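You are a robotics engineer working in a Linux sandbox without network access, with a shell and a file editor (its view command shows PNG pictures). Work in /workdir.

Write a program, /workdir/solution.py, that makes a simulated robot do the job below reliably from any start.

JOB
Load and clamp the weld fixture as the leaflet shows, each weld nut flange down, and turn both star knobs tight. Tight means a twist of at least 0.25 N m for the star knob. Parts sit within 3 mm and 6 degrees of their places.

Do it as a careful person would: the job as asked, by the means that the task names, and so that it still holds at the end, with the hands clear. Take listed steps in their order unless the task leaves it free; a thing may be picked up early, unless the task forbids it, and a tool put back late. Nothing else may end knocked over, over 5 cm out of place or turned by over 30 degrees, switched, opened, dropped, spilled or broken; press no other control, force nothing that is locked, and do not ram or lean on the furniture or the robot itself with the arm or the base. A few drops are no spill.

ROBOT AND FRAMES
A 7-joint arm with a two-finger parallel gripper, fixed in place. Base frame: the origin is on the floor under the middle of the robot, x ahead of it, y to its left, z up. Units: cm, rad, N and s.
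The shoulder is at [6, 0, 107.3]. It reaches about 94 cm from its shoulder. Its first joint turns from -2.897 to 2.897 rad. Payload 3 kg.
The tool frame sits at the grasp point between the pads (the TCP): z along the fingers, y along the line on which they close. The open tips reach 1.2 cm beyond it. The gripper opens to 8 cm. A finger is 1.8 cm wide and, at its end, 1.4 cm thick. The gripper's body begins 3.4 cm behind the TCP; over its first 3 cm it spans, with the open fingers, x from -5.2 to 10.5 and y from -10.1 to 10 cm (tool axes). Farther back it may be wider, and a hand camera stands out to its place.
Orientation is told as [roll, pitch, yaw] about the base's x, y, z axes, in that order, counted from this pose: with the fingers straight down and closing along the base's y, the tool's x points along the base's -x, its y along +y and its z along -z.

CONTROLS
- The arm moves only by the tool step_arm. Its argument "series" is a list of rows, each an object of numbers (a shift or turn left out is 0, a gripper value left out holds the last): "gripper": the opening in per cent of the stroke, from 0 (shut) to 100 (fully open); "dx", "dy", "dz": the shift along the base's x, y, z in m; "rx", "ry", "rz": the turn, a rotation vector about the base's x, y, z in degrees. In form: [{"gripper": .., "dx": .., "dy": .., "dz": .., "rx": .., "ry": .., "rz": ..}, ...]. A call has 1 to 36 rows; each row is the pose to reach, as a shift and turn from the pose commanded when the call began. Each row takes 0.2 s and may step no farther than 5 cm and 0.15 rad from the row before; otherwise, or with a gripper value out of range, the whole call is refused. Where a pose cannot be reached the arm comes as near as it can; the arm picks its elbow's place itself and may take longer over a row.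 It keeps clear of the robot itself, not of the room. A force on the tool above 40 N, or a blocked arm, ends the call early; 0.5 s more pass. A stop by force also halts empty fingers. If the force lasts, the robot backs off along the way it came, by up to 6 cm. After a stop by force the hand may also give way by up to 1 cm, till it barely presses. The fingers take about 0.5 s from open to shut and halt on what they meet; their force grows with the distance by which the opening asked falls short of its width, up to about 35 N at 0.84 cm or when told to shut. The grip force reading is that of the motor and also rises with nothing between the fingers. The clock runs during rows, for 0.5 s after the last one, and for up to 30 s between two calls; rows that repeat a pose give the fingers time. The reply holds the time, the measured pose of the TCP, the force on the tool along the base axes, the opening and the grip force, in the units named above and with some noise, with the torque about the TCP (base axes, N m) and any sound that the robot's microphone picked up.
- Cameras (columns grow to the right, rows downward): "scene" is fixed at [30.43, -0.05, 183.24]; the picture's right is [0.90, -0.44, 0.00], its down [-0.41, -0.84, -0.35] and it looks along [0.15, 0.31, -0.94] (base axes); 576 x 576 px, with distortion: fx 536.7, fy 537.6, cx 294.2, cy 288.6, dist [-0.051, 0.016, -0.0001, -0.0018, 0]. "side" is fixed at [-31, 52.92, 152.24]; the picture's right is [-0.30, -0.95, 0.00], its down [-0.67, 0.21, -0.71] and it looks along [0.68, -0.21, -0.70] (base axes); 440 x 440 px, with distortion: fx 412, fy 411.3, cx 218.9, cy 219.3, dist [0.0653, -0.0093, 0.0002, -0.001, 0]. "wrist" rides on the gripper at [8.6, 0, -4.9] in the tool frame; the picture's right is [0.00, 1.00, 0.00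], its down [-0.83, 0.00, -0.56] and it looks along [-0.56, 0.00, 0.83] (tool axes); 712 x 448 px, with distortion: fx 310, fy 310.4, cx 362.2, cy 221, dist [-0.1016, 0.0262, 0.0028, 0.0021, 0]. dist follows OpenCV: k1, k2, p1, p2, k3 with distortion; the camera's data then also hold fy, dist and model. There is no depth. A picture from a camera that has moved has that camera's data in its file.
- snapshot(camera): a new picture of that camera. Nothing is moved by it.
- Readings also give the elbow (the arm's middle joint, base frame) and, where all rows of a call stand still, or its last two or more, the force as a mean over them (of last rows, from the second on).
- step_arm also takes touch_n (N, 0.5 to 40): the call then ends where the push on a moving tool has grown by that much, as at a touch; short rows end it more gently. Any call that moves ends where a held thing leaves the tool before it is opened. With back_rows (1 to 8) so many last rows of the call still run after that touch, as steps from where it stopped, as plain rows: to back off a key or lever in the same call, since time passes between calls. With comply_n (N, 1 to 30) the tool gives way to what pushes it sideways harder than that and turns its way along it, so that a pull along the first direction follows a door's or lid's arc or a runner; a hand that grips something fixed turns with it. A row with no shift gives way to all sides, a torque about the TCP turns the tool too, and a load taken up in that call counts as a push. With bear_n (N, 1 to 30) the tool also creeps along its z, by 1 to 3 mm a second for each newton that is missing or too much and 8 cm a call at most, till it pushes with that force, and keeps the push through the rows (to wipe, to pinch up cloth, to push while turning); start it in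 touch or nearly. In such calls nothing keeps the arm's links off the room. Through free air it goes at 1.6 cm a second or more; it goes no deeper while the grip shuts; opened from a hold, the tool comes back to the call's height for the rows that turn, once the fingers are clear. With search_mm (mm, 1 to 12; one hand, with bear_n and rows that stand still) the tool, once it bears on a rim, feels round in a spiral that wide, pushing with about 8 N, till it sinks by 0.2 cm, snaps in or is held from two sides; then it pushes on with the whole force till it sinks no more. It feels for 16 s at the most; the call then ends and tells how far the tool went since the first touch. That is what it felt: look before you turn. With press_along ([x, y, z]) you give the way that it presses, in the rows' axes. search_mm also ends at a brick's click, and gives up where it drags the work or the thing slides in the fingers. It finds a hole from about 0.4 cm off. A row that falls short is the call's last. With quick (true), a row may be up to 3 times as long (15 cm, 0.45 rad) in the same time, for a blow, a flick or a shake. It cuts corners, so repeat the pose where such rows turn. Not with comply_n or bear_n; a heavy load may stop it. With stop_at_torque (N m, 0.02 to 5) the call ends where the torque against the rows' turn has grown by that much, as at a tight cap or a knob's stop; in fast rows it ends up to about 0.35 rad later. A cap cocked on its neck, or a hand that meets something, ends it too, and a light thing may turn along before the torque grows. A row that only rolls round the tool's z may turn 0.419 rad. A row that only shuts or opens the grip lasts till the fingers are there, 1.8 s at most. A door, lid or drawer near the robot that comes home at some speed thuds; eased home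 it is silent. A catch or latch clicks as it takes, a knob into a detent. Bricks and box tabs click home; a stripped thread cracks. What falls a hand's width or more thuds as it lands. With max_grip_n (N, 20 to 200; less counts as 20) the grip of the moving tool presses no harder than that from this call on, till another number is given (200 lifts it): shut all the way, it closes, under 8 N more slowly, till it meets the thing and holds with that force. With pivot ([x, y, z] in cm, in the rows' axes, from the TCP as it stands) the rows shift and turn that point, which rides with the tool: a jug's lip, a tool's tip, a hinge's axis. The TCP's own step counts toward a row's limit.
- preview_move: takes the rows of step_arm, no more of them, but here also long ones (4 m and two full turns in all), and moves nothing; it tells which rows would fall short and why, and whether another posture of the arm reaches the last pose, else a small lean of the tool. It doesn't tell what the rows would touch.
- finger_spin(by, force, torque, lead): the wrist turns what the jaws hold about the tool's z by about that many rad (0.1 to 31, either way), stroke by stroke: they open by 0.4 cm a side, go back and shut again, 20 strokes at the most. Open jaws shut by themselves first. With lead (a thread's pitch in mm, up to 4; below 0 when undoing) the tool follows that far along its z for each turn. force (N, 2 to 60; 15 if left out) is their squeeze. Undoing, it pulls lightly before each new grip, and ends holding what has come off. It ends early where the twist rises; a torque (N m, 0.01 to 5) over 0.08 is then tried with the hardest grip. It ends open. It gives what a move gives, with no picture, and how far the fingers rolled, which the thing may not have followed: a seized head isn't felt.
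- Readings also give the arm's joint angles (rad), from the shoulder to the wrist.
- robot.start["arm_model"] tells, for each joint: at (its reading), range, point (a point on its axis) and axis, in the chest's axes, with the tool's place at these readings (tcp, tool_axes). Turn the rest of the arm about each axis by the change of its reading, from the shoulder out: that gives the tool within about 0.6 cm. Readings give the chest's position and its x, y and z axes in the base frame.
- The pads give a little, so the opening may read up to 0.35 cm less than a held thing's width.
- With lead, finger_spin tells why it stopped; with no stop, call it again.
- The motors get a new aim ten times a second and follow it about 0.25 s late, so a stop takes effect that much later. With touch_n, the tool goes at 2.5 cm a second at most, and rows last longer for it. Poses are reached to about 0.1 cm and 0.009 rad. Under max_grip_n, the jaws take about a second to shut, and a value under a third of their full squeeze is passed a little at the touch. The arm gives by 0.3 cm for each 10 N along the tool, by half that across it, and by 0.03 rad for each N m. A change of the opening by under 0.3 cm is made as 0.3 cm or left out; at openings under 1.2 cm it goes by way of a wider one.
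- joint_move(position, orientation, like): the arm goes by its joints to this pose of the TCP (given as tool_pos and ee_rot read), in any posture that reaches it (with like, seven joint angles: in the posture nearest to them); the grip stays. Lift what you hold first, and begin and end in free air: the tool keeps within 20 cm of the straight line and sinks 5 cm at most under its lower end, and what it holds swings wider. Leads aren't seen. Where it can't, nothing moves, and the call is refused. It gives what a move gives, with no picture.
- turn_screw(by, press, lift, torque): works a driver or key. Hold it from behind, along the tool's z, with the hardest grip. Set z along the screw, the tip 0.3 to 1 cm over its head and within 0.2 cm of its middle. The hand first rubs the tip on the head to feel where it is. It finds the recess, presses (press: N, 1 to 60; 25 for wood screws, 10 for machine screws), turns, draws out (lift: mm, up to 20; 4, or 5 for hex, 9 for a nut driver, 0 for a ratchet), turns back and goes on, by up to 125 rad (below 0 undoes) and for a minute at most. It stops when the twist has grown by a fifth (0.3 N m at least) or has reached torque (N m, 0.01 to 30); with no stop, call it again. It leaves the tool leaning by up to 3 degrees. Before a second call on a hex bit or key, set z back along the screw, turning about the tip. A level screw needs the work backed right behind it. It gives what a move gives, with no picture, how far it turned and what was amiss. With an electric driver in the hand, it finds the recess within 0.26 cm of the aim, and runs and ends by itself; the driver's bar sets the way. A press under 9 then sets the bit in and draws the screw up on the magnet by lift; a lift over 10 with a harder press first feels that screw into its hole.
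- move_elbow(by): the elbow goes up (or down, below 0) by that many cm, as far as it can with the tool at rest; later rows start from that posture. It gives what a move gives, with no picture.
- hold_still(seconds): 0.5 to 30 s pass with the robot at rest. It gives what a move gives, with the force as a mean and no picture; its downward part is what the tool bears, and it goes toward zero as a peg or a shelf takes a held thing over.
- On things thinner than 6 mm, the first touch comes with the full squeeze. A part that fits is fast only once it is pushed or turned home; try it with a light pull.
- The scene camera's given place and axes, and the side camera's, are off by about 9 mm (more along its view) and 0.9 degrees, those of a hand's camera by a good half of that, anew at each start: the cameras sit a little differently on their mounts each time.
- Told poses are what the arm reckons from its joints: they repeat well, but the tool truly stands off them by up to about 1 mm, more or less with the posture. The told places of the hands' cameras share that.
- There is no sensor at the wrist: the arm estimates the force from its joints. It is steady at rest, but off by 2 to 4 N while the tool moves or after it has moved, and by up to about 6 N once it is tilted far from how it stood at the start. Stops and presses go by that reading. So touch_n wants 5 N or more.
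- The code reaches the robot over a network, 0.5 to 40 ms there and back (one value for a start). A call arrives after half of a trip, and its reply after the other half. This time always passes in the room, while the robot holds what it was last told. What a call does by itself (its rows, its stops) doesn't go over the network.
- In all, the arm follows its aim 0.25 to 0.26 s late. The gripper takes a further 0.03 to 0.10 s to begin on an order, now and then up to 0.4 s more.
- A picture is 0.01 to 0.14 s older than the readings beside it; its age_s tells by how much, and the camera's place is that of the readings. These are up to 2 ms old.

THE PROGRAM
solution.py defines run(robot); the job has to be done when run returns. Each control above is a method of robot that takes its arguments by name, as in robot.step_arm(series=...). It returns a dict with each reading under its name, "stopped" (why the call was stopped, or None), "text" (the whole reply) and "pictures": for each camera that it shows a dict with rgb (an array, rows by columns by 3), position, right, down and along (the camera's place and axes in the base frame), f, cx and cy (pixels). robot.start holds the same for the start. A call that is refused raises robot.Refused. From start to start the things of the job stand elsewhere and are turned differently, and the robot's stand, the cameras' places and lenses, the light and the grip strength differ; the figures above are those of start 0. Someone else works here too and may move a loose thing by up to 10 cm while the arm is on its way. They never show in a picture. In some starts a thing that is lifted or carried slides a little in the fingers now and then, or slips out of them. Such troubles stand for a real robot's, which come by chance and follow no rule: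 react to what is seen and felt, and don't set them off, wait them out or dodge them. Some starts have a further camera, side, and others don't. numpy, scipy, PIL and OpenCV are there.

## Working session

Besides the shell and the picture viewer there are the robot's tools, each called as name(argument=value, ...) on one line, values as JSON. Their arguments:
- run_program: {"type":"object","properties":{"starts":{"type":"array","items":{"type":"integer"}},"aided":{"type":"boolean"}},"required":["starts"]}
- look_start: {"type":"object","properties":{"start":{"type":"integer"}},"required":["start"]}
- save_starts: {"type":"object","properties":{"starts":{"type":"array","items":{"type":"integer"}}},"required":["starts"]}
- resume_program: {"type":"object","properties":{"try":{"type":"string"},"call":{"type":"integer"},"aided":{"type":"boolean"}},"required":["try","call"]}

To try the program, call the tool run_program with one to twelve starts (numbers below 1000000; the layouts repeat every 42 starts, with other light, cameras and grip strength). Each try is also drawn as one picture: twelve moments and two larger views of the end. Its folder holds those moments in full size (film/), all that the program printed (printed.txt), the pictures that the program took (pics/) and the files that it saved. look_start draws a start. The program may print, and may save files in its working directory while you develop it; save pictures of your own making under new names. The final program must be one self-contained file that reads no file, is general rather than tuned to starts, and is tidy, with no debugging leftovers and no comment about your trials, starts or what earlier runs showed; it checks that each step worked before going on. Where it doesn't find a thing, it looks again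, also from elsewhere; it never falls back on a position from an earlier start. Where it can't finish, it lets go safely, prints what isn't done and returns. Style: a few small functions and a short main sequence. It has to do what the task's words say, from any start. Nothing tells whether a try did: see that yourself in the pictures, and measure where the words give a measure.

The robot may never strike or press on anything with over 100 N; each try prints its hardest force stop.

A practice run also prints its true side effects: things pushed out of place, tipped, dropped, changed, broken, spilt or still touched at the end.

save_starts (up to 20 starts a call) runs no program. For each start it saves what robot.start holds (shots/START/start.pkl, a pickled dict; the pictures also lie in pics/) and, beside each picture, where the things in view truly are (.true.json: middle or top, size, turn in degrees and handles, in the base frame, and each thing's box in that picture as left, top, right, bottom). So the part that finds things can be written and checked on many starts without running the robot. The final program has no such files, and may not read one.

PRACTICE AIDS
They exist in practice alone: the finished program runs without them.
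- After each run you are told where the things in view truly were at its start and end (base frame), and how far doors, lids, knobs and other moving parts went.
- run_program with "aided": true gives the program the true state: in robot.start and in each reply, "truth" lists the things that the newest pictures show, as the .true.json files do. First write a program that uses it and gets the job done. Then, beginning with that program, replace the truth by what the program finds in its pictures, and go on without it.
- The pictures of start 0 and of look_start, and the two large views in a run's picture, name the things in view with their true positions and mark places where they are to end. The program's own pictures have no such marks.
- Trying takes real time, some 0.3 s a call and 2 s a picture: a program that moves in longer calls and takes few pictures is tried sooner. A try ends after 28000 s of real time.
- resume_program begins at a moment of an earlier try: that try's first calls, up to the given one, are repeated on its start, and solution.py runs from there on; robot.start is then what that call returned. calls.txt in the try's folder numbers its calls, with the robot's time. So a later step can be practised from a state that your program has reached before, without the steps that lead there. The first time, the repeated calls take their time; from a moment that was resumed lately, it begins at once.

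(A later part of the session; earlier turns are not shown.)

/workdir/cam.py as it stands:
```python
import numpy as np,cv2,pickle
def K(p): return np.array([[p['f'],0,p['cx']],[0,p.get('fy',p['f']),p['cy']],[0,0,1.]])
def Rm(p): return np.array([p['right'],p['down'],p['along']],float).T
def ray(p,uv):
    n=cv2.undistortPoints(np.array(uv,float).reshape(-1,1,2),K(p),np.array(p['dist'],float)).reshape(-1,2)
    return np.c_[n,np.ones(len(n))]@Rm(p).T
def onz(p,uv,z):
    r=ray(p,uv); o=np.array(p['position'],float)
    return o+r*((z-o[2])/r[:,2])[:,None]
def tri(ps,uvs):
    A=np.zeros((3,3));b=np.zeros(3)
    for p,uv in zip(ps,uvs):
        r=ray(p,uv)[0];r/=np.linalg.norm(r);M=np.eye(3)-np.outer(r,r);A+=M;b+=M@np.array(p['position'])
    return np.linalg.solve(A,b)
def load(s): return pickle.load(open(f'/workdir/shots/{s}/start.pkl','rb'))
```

View /workdir/v/p1.png

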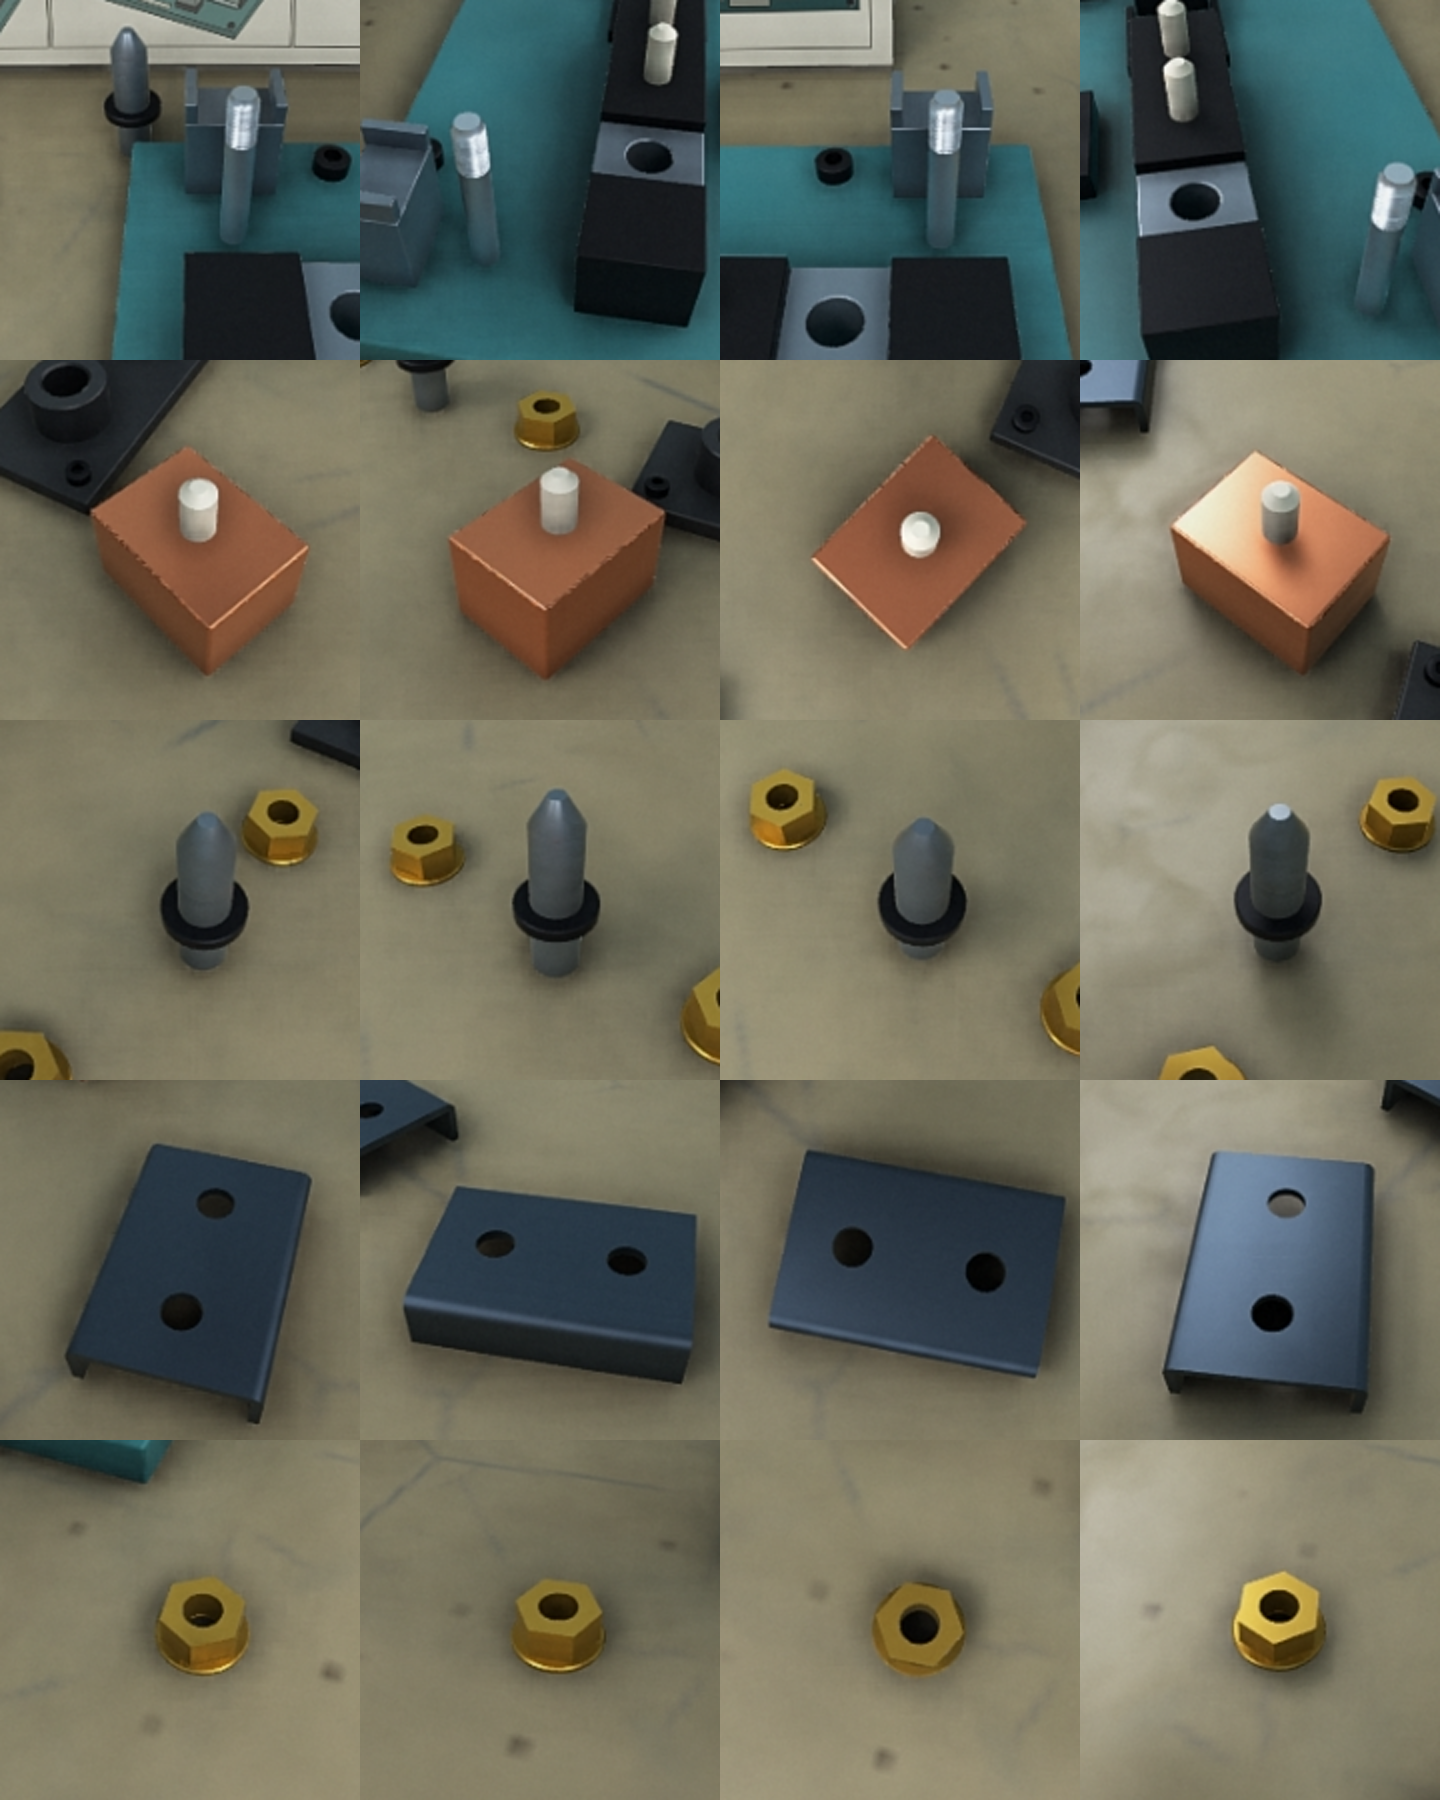

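View /workdir/v/p2.png

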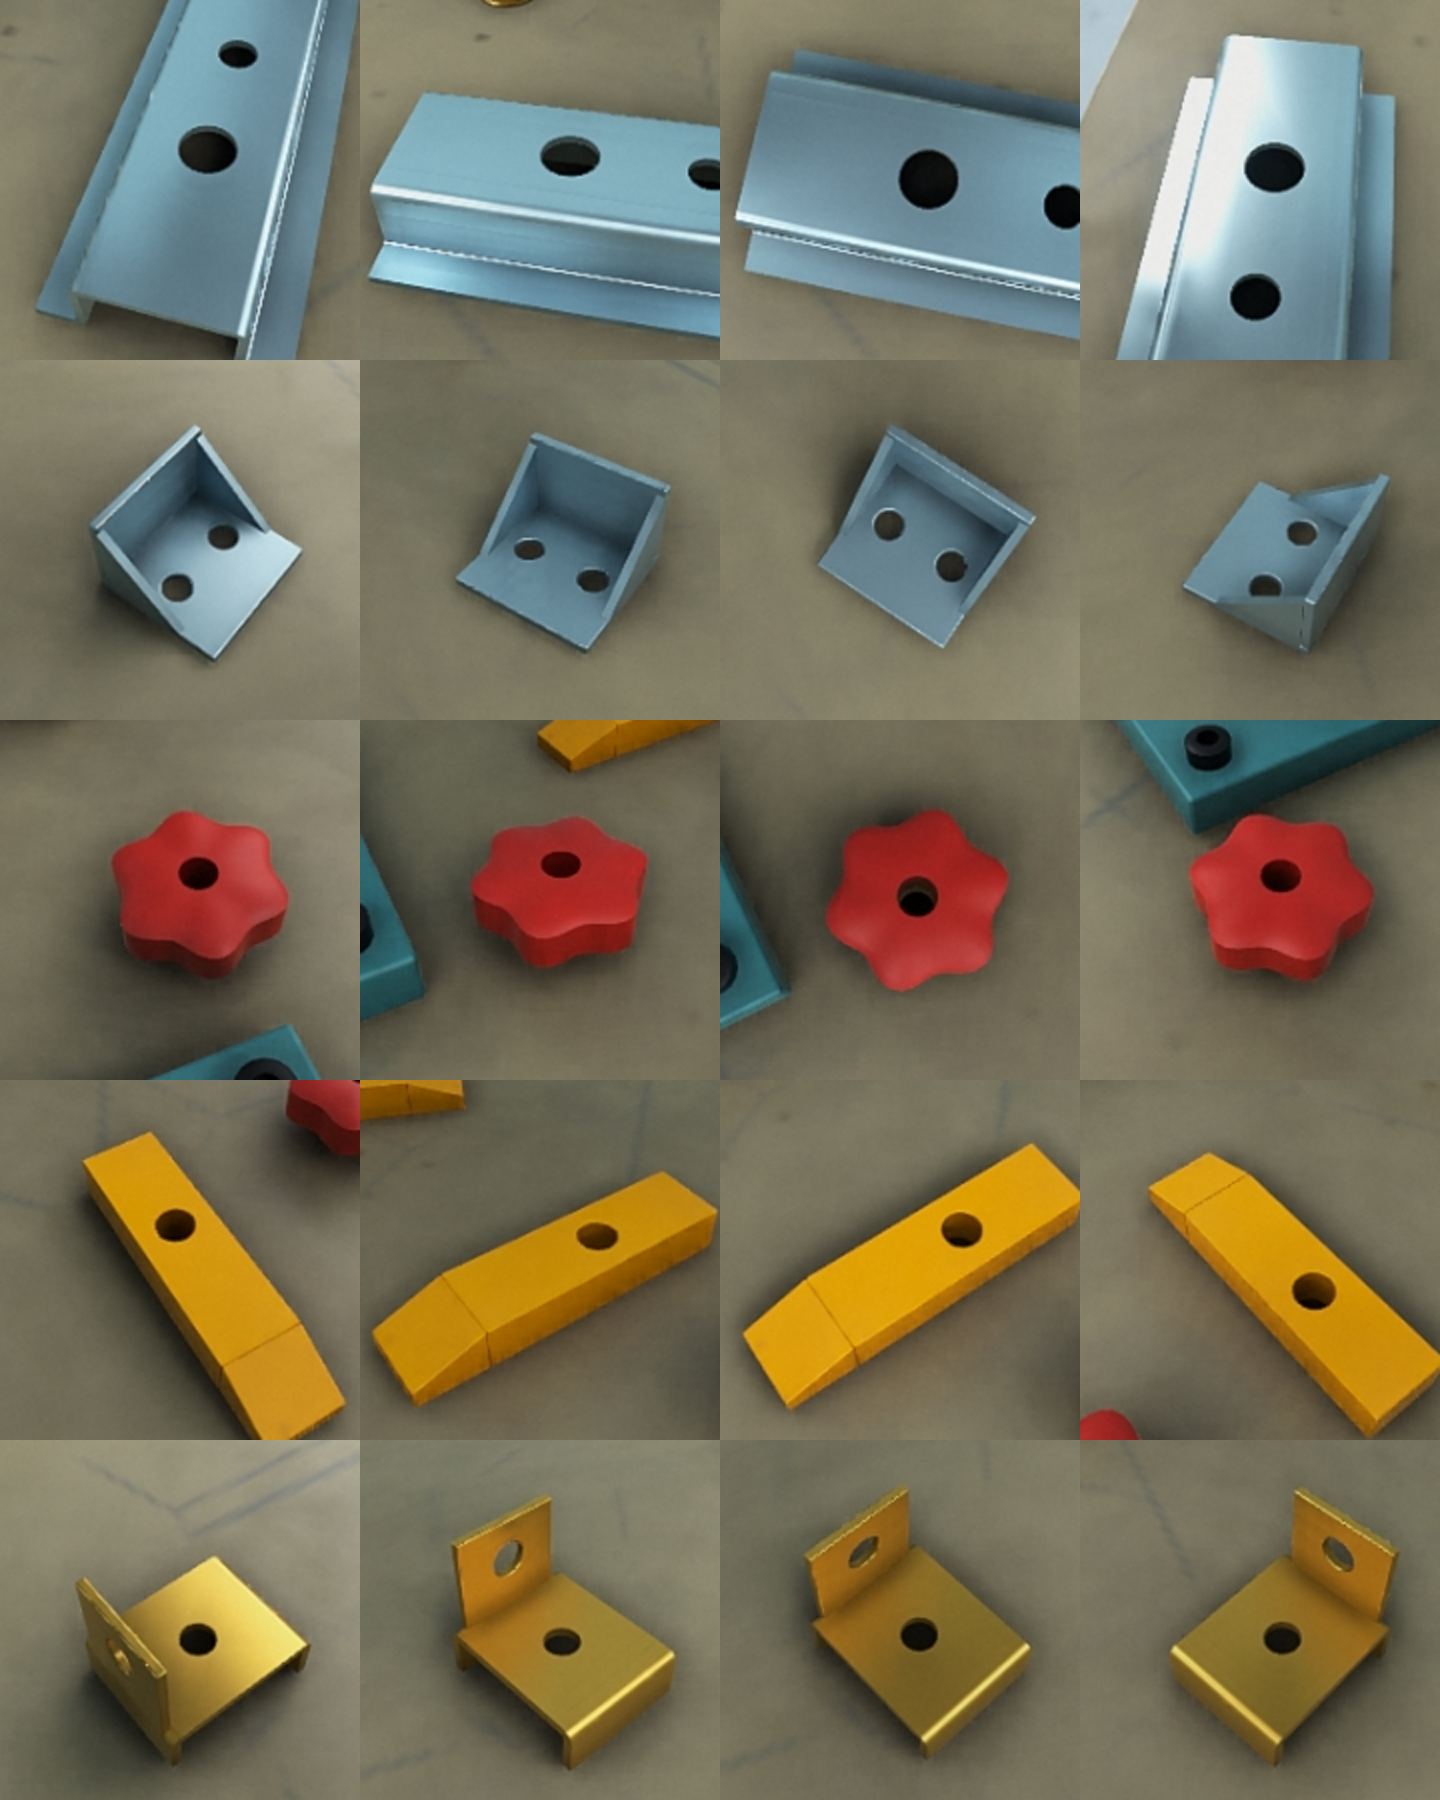

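```bash
cd /workdir; python3 -c "
from cam import *
np.set_printoptions(precision=2,suppress=True)
L=pickle.load(open('runs/005_start0/log.pkl','rb'))
P=[o['pictures']['wrist'] for t,o in L]
yaw=np.radians(45.2); u=np.array([np.sin(yaw),-np.cos(yaw),0]); v=np.array([np.cos(yaw),np.sin(yaw),0]);F=np.array([48.4,35.5,74.])
def show(n,idx,uvs):
    off={14:(0,0),18:(712,0),15:(0,448),19:(712,448),16:(0,896),17:(712,896)}
    X=tri([P[i] for i in idx],[np.subtract(a,off[i]) for a,i in zip(uvs,idx)])-F
    print(n,np.array([X@u,X@v,X[2]]))
show('tip+7',(14,18,16,17),[(228,286),(906,270),(366,1183),(1080,1164)])
show('tip+4',(14,18,16,17),[(275,286),(963,270),(412,1183),(1139,1164)])
show('tip-4',(14,18,15,19),[(408,286),(1131,270),(268,735),(958,719)])
show('tip-7',(14,18,15,19),[(455,286),(1188,270),(315,735),(1017,719)])
show('hole+',(14,18,16,17),[(196,264),(876,261),(321,1163),(1027,1156)])
show('hole-',(14,18,15,19),[(489,264),(1224,260),(362,714),(1073,710)])
show('cp+7',(14,18,16,17),[(232,216),(932,193),(376,1113),(1090,1087)])
show('cp+5',(14,18,16,17),[(261,216),(963,193),(405,1113),(1121,1087)])
show('corner+',(14,18,16,17),[(97,153),(812,142),(227,1047),(943,1033)])
show('corner-',(14,18,15,19),[(586,152),(1293,140),(453,600),(1161,585)])
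show('back+',(16,17),[(266,1215),(952,1268)])
show('stud+',(18,16,17),[(808,352),(289,1228),(973,1250)])
show('stud-',(18,15,19),[(1290,352),(397,787),(1123,805)])
show('bolt+',(14,18,16,17),[(115,171),(823,156),(246,1067),(958,1049)])
show('boltb+',(14,16,17),[(237,311),(338,1209),(1046,1255)])
show('railend fr',(18,17),[(811,238),(958,1131)])
show('railend bk',(18,17),[(813,285),(960,1181)])
show('bush+ out fr',(18,17),[(857,237),(1006,1131)])
show('bush+ in fr',(18,17),[(892,236),(1047,1131)])
show('rail in fr',(18,17),[(1013,236),(1170,1132)])
show('cleatblk',(18,17),[(922,165),(1071,1059)])
show('cleatblk2',(18,17),[(989,207),(1136,1103)])
show('cheek',(16,17),[(277,1243),(961,1290)])
show('cheek',(16,17),[(313,1243),(1009,1290)])
show('holder',(15,19),[(478,752),(1227,800)])
show('holder',(15,19),[(481,717),(1226,743)])
show('holder',(15,19),[(593,716),(1349,743)])
show('sock',(15,19),[(519,748),(1272,782)])
show('sock',(15,19),[(566,745),(1331,779)])
print(P[18]['position'],P[18]['f'],P[18]['cx'],P[18]['dist'])
for s in (1,2,3): 
    w=load(s)['pictures']['wrist']; print(w['f'],w['fy'],w['cx'],w['cy'],w['dist'],w['position']-load(s)['tool_pos'],w['along'])
"
```

```text
tip+7 [8.72 2.01 5.58]
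tip+4 [5.71 2.07 5.48]
tip-4 [-2.92  2.1   5.47]
tip-7 [-5.96  2.14  5.4 ]
hole+ [11.74  2.01  3.64]
hole- [-8.88  2.12  3.4 ]
cp+7 [ 8.13 -1.93  3.51]
cp+5 [ 6.33 -1.9   3.43]
corner+ [17.37 -5.48  1.41]
corner- [-14.46  -5.34   1.21]
back+ [17.53 10.25  1.59]
stud+ [14.34  6.41  6.02]
stud- [-11.39   6.43   6.21]
bolt+ [16.18 -4.4   1.95]
boltb+ [10.96  8.98  1.94]
railend fr [15.34  0.48  4.36]
railend bk [15.28  3.23  4.58]
bush+ out fr [12.78  0.54  3.83]
bush+ in fr [10.45  0.49  4.  ]
rail in fr [3.47 0.6  3.58]
cleatblk [ 9.12 -3.59  2.7 ]
cleatblk2 [ 5.19 -0.99  2.24]
cheek [15.72  9.6   4.83]
cheek [12.83  9.46  4.91]
holder [-19.48   9.2    0.89]
holder [-18.98   5.04   0.83]
holder [-29.1    5.51   0.26]
sock [-22.18   7.49   1.92]
sock [-26.61   7.54   1.69]
[47.03 34.16 94.97] 310.0 362.2 [-0.1   0.03  0.    0.    0.  ]
310.0 310.4 362.2 221.0 [-0.1   0.03  0.    0.    0.  ] [-8.59 -0.04  4.96] [ 0.56 -0.   -0.83]
310.0 310.4 362.2 221.0 [-0.1   0.03  0.    0.    0.  ] [-8.6  -0.03  4.95] [ 0.56 -0.   -0.83]
310.0 310.4 362.2 221.0 [-0.1   0.03  0.    0.    0.  ] [-8.55  0.04  4.96] [ 0.56  0.   -0.83]
```

```bash
cd /workdir; cat > vis.py <<'E'
import cv2
import numpy as np
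from scipy.spatial import ConvexHull
from scipy.spatial.transform import Rotation as Rot

def pose(p=(0,0,0),r=(0,0,0)):
    T=np.eye(4); T[:3,:3]=Rot.from_rotvec(r).as_matrix(); T[:3,3]=p; return T
inv=np.linalg.inv
def apply(T,X): return X@T[:3,:3].T+T[:3,3]
def box(xs,ys,zs): return np.array([(x,y,z) for x in xs for y in ys for z in zs],float)
def bar(xs,profile): return np.array([(x,y,z) for x in xs for y,z in profile],float)
def disc(x,y,*profile,n=24):
    a=np.arange(n)*2*np.pi/n
    return np.vstack([np.c_[x+r*np.cos(a),y+r*np.sin(a),np.full(n,z)] for r,z in profile])

def edges_of(points):
    hull=ConvexHull(points); out=[]
    for i,(tri,nbs) in enumerate(zip(hull.simplices,hull.neighbors)):
        for k,j in enumerate(nbs):
            n1,n2=hull.equations[i,:3],hull.equations[j,:3]
            if i<j and n1@n2<0.9999:
                a,b=points[np.delete(tri,k)]; L=np.linalg.norm(b-a); m=max(1,round(L/0.25))
                out+=[np.r_[a+(b-a)*(s+.5)/m,(b-a)/L,n1,n2,L/m] for s in range(m)]
    return np.array(out),np.unique(hull.equations.round(5),axis=0)
E
cat > dims.py <<'E'
# development only: parametric models whose edge points are smooth functions of the dimensions
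import numpy as np,cv2,pickle
from vis import *
class Par:
    def __init__(s,fn,d):
        s.fn,s.d=fn,dict(d); sol,rings=fn(type('D',(),s.d)); s.topo=[]; s.planes=[]; info=[]; off=0
        for P in sol:
            h=ConvexHull(P); s.planes.append(np.unique(h.equations.round(5),axis=0))
            for i,(tri,nbs) in enumerate(zip(h.simplices,h.neighbors)):
                for k,j in enumerate(nbs):
                    n1,n2=h.equations[i,:3],h.equations[j,:3]
                    if i<j and n1@n2<0.9999:
                        a,b=np.delete(tri,k); L=np.linalg.norm(P[a]-P[b]); m=max(1,round(L/.2))
                        for q in range(m): s.topo.append((a+off,b+off,(q+.5)/m)); info.append(np.r_[n1,n2])
            off+=len(P)
        for P in rings:
            n=np.cross(P[1]-P[0],P[2]-P[1]); n/=np.linalg.norm(n)
            for i in range(len(P)): s.topo.append((i+off,(i+1)%len(P)+off,0.)); info.append(np.r_[n,-n])
            off+=len(P)
        s.topo=np.array(s.topo); s.n=np.array(info)
        X,_=s.pts(s.d); n1,n2=s.n[:,:3],s.n[:,3:]
        keep=~(s.inside(X+.02*(n1-n2))|s.inside(X+.02*(n2-n1)))|(np.sum(n1*n2,1)<-.99)
        own=np.sum(n1*n2,1)>-.99
        s.topo,s.n=s.topo[keep],s.n[keep]
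    def inside(s,X): return np.any([(X@p[:,:3].T+p[:,3]).max(1)<-1e-3 for p in s.planes],0)
    def pts(s,d):
        sol,rings=s.fn(type('D',(),d)); P=np.vstack(sol+rings); a,b=P[s.topo[:,0].astype(int)],P[s.topo[:,1].astype(int)]
        return a+(b-a)*s.topo[:,2:],(b-a)/np.linalg.norm(b-a,axis=1)[:,None]
    def visible(s,eye):
        X,_=s.pts(s.d); D=eye-X; n1,n2=s.n[:,:3],s.n[:,3:]
        f1,f2=np.sum(n1*D,1)>0,np.sum(n2*D,1)>0
        ok=(f1!=f2)|(f1&(np.sum(n1*n2,1)<.8))
        for p in s.planes:
            i=np.flatnonzero(ok); h=X[i]@p[:,:3].T+p[:,3]+.02; v=D[i]@p[:,:3].T
            with np.errstate(all='ignore'): t=-h/v
            ok[i]=~(np.maximum(np.where(v<0,t,0).max(1),0)<np.where(v>=0,t,1).min(1))
        return ok
def camT(p):
    T=np.eye(4); T[:3,:3]=Rot.from_matrix(np.array([p['right'],p['down'],p['along']]).T).as_matrix(); T[:3,3]=p['position']; return T
def proj(p,Xc):
    x,y=Xc[:,0]/Xc[:,2],Xc[:,1]/Xc[:,2]; k1,k2,p1,p2,k3=p['dist']; r=x*x+y*y; g=1+r*(k1+r*(k2+r*k3))
    return np.c_[p['f']*(x*g+2*p1*x*y+p2*(r+2*x*x))+p['cx'],p['fy']*(y*g+p1*(r+2*y*y)+2*p2*x*y)+p['cy']]
def fingermask():
    m=np.zeros((448,712),np.uint8)
    cv2.fillPoly(m,[np.array([(35,448),(145,355),(170,308),(232,308),(243,345),(230,405),(195,405),(150,448)]),np.array([(650,448),(560,365),(530,306),(468,306),(458,345),(475,402),(510,402),(550,448)])],1); return m
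FM=fingermask()
def measure(p,uv,nrm,sig):
    if 'im' not in p: p['im']=cv2.GaussianBlur(np.sqrt(p['rgb'].astype(np.float32)+8),(0,0),.6)
    s=np.arange(-int(3*sig+2)*2,int(3*sig+2)*2+1)*.5
    m=(uv[:,None]+s[None,:,None]*nrm[:,None]).astype(np.float32)
    prof=cv2.remap(p['im'],m[...,0],m[...,1],cv2.INTER_CUBIC,borderMode=cv2.BORDER_REPLICATE)
    g=np.linalg.norm(prof[:,2:]-prof[:,:-2],axis=2); s=s[1:-1]
    pk=(g[:,1:-1]>=g[:,2:])&(g[:,1:-1]>g[:,:-2]); sc=pk*np.minimum(g[:,1:-1],2)*np.exp(-.5*(s[1:-1]/sig)**2)
    k=sc.argmax(1)+1; i=np.arange(len(k)); a,b,c=g[i,k-1],g[i,k],g[i,k+1]
    return s[k]+.25*(a-c)/np.minimum(a-2*b+c,-1e-6), np.clip(b/1.0-.15,0,1)*pk[i,k-1]
def bundle(fn,d,T,pics,C,free,fitC=False,sigs=(4,4,3,3,2,2,1.5,1,1,1),posefree=(0,1,5),perview=0.,verbose=True):
    d=dict(d); V=[np.eye(4) for p in pics]
    for sig in sigs:
        M=Par(fn,d); X,Tn=M.pts(d); dX=[(M.pts({**d,k:d[k]+1e-3})[0]-X)/1e-3 for k in free]
        nv=len(pics); n=len(free)+12+6*nv; H=np.zeros((n,n)); b=np.zeros(n); E=[]
        for vi,p in enumerate(pics):
            W=inv(camT(p)@C@V[vi])@T; ok=M.visible(inv(W)[:3,3]); Xc=apply(W,X); ok&=Xc[:,2]>3
            uv=proj(p,Xc); ok&=(uv[:,0]>6)&(uv[:,0]<705)&(uv[:,1]>6)&(uv[:,1]<441)&(np.abs(Xc[:,:2]/Xc[:,2:]).max(1)<1.5)
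            ok[ok]&=FM[uv[ok,1].astype(int),uv[ok,0].astype(int)]==0
            if ok.sum()<5: continue
            x,Xc,uv=X[ok],Xc[ok],uv[ok]; t=proj(p,apply(W,x+1e-3*Tn[ok]))-uv; t/=np.linalg.norm(t,axis=1)[:,None]; nr=np.c_[-t[:,1],t[:,0]]
            r,w=measure(p,uv,nr,sig); w=w/(1+(r/(.6*sig))**2)
            f=lambda Y:np.sum((proj(p,Y)-uv)*nr,1)/1e-4
            J=np.zeros((len(x),n))
            for k,dx in enumerate(dX): J[:,k]=f(apply(W,x+1e-4*dx[ok]))
            for k in range(6):
                e=np.eye(6)[k]*1e-4; D=pose(e[:3],e[3:]); J[:,len(free)+k]=f(apply(W@D,x)); J[:,len(free)+6+k]=J[:,len(free)+12+6*vi+k]=f(apply(inv(D),Xc))
            H+=J.T@(J*w[:,None]); b+=J.T@(w*r); E.append((np.sum(w*r*r)/w.sum())**.5); p['ov']=uv
        pv=max(perview,1e-6)
        lam=np.r_[[30]*len(free),[1 if k in posefree else 1e12 for k in range(6)],[1 if fitC else 1e12]*6,np.tile([10/pv**2]*3+[10/(pv/40)**2]*3,nv)]
        cur=np.r_[np.zeros(len(free)+12),np.concatenate([np.r_[v[:3,3],Rot.from_matrix(v[:3,:3]).as_rotvec()] for v in V])]
        x=np.linalg.solve(H+np.diag(lam),b-lam*cur); m=len(free)
        for k,nm in enumerate(free): d[nm]+=x[k]
        T=T@pose(x[m:m+3],x[m+3:m+6]); C=C@pose(x[m+6:m+9],x[m+9:m+12]); V=[v@pose(x[m+12+6*i:m+15+6*i],x[m+15+6*i:m+18+6*i]) for i,v in enumerate(V)]
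    if verbose: print('rms',np.round(E,2)); print({k:round(float(v),3) for k,v in d.items()})
    return d,T,C,V
def overlay(p,roi=None,z=3):
    uv=p['ov']; 
    if roi is None: roi=(*np.maximum(uv.min(0)-12,0).astype(int),*(uv.max(0)+12).astype(int))
    x0,y0,x1,y1=roi; im=cv2.resize(p['rgb'][y0:y1,x0:x1],None,fx=z,fy=z,interpolation=cv2.INTER_CUBIC)[...,::-1].copy()
    for q in (uv-[x0,y0]+.5)*z-.5: cv2.circle(im,(int(round(q[0])),int(round(q[1]))),1,(255,0,255),-1)
    return im
def tile(ims,cols):
    h=max(i.shape[0] for i in ims); w=max(i.shape[1] for i in ims)
    ims=[cv2.copyMakeBorder(i,0,h-i.shape[0],0,w-i.shape[1],0) for i in ims]; ims+=[ims[0]*0]*(-len(ims)%cols)
    return np.vstack([np.hstack(ims[i:i+cols]) for i in range(0,len(ims),cols)])
def pics_of(run,idx=None):
    L=pickle.load(open(f'/workdir/runs/{run}/log.pkl','rb')); return [L[i][1]['pictures']['wrist'] for i in (idx or range(len(L)))]
E
cat > fitfix.py <<'E'
from dims import *
np.set_printoptions(precision=3,suppress=True)
def fixture(d):
    S=[box((-d.px,d.px),(d.py0,d.py1),(0,d.pz))]; R=[]
    for s in (-1,1):
        S+=[box((s*d.r0,s*d.r1),(-d.rw,d.rw),(d.pz,d.rz)),box((s*d.r1,s*d.r2),(-d.rw,d.rw),(d.pz,d.bz)),box((s*d.r2,s*d.r3),(-d.rw,d.rw),(d.pz,d.rz))]
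        S+=[disc(s*x,0,(d.wr,d.rz),(d.wr,d.wz0),(d.wr1,d.wz1)) for x in (d.w1,d.w2)]
        S+=[box((s*d.c0,s*d.c1),(d.cy0,d.cy1),(d.pz,d.cz))]
        S+=[disc(s*x,d.cpy,(d.cr,d.cz),(d.cr,d.cz0),(d.cr1,d.cz1)) for x in (d.cp1,d.cp2)]
        S+=[disc(s*d.sx,d.sy,(d.sr,d.pz),(d.sr,d.sz0),(d.sr1,d.sz1))]
        S+=[box((s*d.sx-d.hw,s*d.sx+d.hw),(d.hy0,d.hy1),(d.pz,d.hz))]
        S+=[box((s*d.sx+q*d.hw1,s*d.sx+q*d.hw),(d.hy0,d.hy1),(d.hz,d.hz1)) for q in (-1,1)]
        S+=[disc(s*x,y,(d.br,d.pz),(d.br,d.bh)) for x,y in ((d.bx0,d.by0),(d.bx1,d.by1))]
        S+=[box((-d.kx,d.kx),(s*d.ky0,s*d.ky1),(d.pz,d.kz))]
        R+=[disc(s*d.hx,0,(d.hr,d.bz))]
    return S,R
d=dict(px=16,py0=-7.6,py1=8.2,pz=1.2,r0=2.1,r1=9.1,r2=11.4,r3=14,rw=1.5,rz=3.9,bz=3.5,wr=.4,wz0=5.2,wr1=.2,wz1=5.5,w1=4.3,w2=7.3,c0=3.8,c1=7.8,cy0=-5.6,cy1=-3,cz=2.4,cpy=-4,cr=.28,cz0=3.3,cr1=.15,cz1=3.5,cp1=4.9,cp2=6.7,sx=12.9,sy=4.35,sr=.42,sz0=6.2,sr1=.3,sz1=6.4,hw=1.4,hw1=1.1,hy0=5.8,hy1=7.6,hz=4.2,hz1=4.9,br=.5,bh=1.8,bx0=14.8,by0=-6.4,bx1=9.5,by1=6.9,kx=2.1,ky0=1.55,ky1=1.85,kz=2,hx=10.3,hr=.68)
yaw=np.radians(45.2); u=np.array([np.sin(yaw),-np.cos(yaw),0]); v=np.array([np.cos(yaw),np.sin(yaw),0]);F=np.array([48.4,35.5,74.])
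T=pose(F+1.42*u+2.06*v,(0,0,yaw-np.pi/2-.005))
pics=pics_of('005_start0',range(14,20))+pics_of('006_start0',range(4,16))+pics_of('007_start0',range(0,6))
if __name__=='__main__':
    d,T,C,V=bundle(fixture,d,T,pics,np.eye(4),[],True,sigs=(6,5,4))
    d,T,C,V=bundle(fixture,d,T,pics,C,list(d),True,sigs=(5,5,4,4,3,3,2,2,1.5))
    d,T,C,V=bundle(fixture,d,T,pics,C,list(d),True,sigs=(2,1.5,1.5,1,1,1),perview=.04)
    print(T[:3,3],Rot.from_matrix(T[:3,:3]).as_rotvec(degrees=True),C[:3,3],Rot.from_matrix(C[:3,:3]).as_rotvec(degrees=True))
    print(np.array([np.r_[v[:3,3],Rot.from_matrix(v[:3,:3]).as_rotvec(degrees=True)] for v in V]))
    pickle.dump((d,T,C),open('fix.pkl','wb'))
    cv2.imwrite('v/a.png',tile([overlay(pics[i],(130,60,600,400),2) for i in (6,12,19,23)],2))
E
time python3 fitfix.py
```

```text
rms [1.22 1.17 1.48 1.45 1.44 1.39 1.34 1.39 2.87 2.96 1.31 1.39 2.82 2.83
 1.39 1.48 2.85 3.06 2.66 1.81 1.63 2.88 1.72 2.76]
{'px': 16.0, 'py0': -7.6, 'py1': 8.2, 'pz': 1.2, 'r0': 2.1, 'r1': 9.1, 'r2': 11.4, 'r3': 14.0, 'rw': 1.5, 'rz': 3.9, 'bz': 3.5, 'wr': 0.4, 'wz0': 5.2, 'wr1': 0.2, 'wz1': 5.5, 'w1': 4.3, 'w2': 7.3, 'c0': 3.8, 'c1': 7.8, 'cy0': -5.6, 'cy1': -3.0, 'cz': 2.4, 'cpy': -4.0, 'cr': 0.28, 'cz0': 3.3, 'cr1': 0.15, 'cz1': 3.5, 'cp1': 4.9, 'cp2': 6.7, 'sx': 12.9, 'sy': 4.35, 'sr': 0.42, 'sz0': 6.2, 'sr1': 0.3, 'sz1': 6.4, 'hw': 1.4, 'hw1': 1.1, 'hy0': 5.8, 'hy1': 7.6, 'hz': 4.2, 'hz1': 4.9, 'br': 0.5, 'bh': 1.8, 'bx0': 14.8, 'by0': -6.4, 'bx1': 9.5, 'by1': 6.9, 'kx': 2.1, 'ky0': 1.55, 'ky1': 1.85, 'kz': 2.0, 'hx': 10.3, 'hr': 0.68}
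rms [0.34 0.57 0.8  0.46 0.74 0.51 0.36 0.34 0.36 0.38 0.37 0.4  0.42 0.45
 0.68 0.54 0.37 0.35 0.35 0.38 0.59 0.43 0.53 0.41]
{'px': 15.977, 'py0': -7.581, 'py1': 8.367, 'pz': 1.391, 'r0': 2.072, 'r1': 9.095, 'r2': 11.512, 'r3': 14.187, 'rw': 1.488, 'rz': 4.016, 'bz': 3.628, 'wr': 0.41, 'wz0': 5.551, 'wr1': 0.422, 'wz1': 5.648, 'w1': 4.299, 'w2': 7.299, 'c0': 3.811, 'c1': 7.797, 'cy0': -5.78, 'cy1': -3.016, 'cz': 2.509, 'cpy': -4.007, 'cr': 0.301, 'cz0': 3.606, 'cr1': 0.196, 'cz1': 3.578, 'cp1': 4.902, 'cp2': 6.701, 'sx': 12.802, 'sy': 4.205, 'sr': 0.388, 'sz0': 6.314, 'sr1': 0.308, 'sz1': 6.557, 'hw': 1.38, 'hw1': 1.093, 'hy0': 5.81, 'hy1': 7.596, 'hz': 4.219, 'hz1': 4.911, 'br': 0.597, 'bh': 1.965, 'bx0': 14.805, 'by0': -6.407, 'bx1': 9.498, 'by1': 6.996, 'kx': 2.033, 'ky0': 1.536, 'ky1': 1.901, 'kz': 1.989, 'hx': 10.304, 'hr': 0.628}
rms [0.27 0.29 0.29 0.28 0.3  0.31 0.29 0.3  0.28 0.31 0.27 0.31 0.29 0.28
 0.28 0.29 0.29 0.29 0.27 0.31 0.3  0.31 0.27 0.3 ]
{'px': 15.983, 'py0': -7.583, 'py1': 8.369, 'pz': 1.303, 'r0': 2.078, 'r1': 9.093, 'r2': 11.519, 'r3': 14.19, 'rw': 1.489, 'rz': 3.929, 'bz': 3.539, 'wr': 0.412, 'wz0': 5.551, 'wr1': 0.421, 'wz1': 5.558, 'w1': 4.303, 'w2': 7.305, 'c0': 3.816, 'c1': 7.794, 'cy0': -5.784, 'cy1': -3.016, 'cz': 2.426, 'cpy': -4.018, 'cr': 0.3, 'cz0': 3.506, 'cr1': 0.213, 'cz1': 3.669, 'cp1': 4.901, 'cp2': 6.702, 'sx': 12.807, 'sy': 4.207, 'sr': 0.393, 'sz0': 6.251, 'sr1': 0.302, 'sz1': 6.479, 'hw': 1.39, 'hw1': 1.083, 'hy0': 5.809, 'hy1': 7.594, 'hz': 4.132, 'hz1': 4.853, 'br': 0.595, 'bh': 1.884, 'bx0': 14.809, 'by0': -6.405, 'bx1': 9.503, 'by1': 7.001, 'kx': 2.03, 'ky0': 1.566, 'ky1': 1.902, 'kz': 1.918, 'hx': 10.308, 'hr': 0.629}
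[50.482 36.414 74.   ] [  0.      0.    -44.979] [ 0.311  0.097 -0.069] [0.128 0.849 0.233]
[[-0.011 -0.012 -0.005  0.016 -0.01  -0.004]
 [-0.022 -0.005 -0.06  -0.    -0.054 -0.008]
 [ 0.066 -0.041  0.04   0.047  0.055 -0.002]
 [-0.005  0.04  -0.022 -0.024  0.01   0.032]
 [ 0.047 -0.013  0.033  0.002  0.021 -0.02 ]
 [ 0.037  0.004 -0.016 -0.005 -0.     0.004]
 [ 0.001 -0.008 -0.001  0.016 -0.002 -0.007]
 [ 0.004  0.027  0.009 -0.016  0.001  0.004]
 [-0.011  0.007  0.023 -0.008  0.004 -0.007]
 [-0.008 -0.002  0.014 -0.013 -0.001 -0.002]
 [-0.008  0.003 -0.019  0.005 -0.015  0.003]
 [ 0.008  0.018  0.013 -0.013  0.005  0.006]
 [ 0.016 -0.008  0.006  0.009  0.013  0.011]
 [-0.02  -0.015  0.012 -0.008 -0.002 -0.013]
 [-0.013  0.035  0.023 -0.017 -0.029  0.004]
 [ 0.001  0.053  0.022 -0.034 -0.004  0.026]
 [-0.008 -0.005  0.023  0.016  0.003 -0.01 ]
 [-0.016  0.016 -0.013 -0.015 -0.001  0.008]
 [ 0.004 -0.014  0.003  0.017  0.003  0.005]
 [ 0.006  0.013 -0.014 -0.001  0.017  0.013]
 [-0.039 -0.017 -0.015  0.009 -0.034  0.002]
 [ 0.006 -0.009 -0.031 -0.024  0.013 -0.003]
 [-0.04  -0.035 -0.005  0.015 -0.011 -0.017]
 [ 0.005 -0.033 -0.019  0.026  0.019 -0.026]]
real	0m20.730s
user	0m39.481s
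sys	0m0.399s
```

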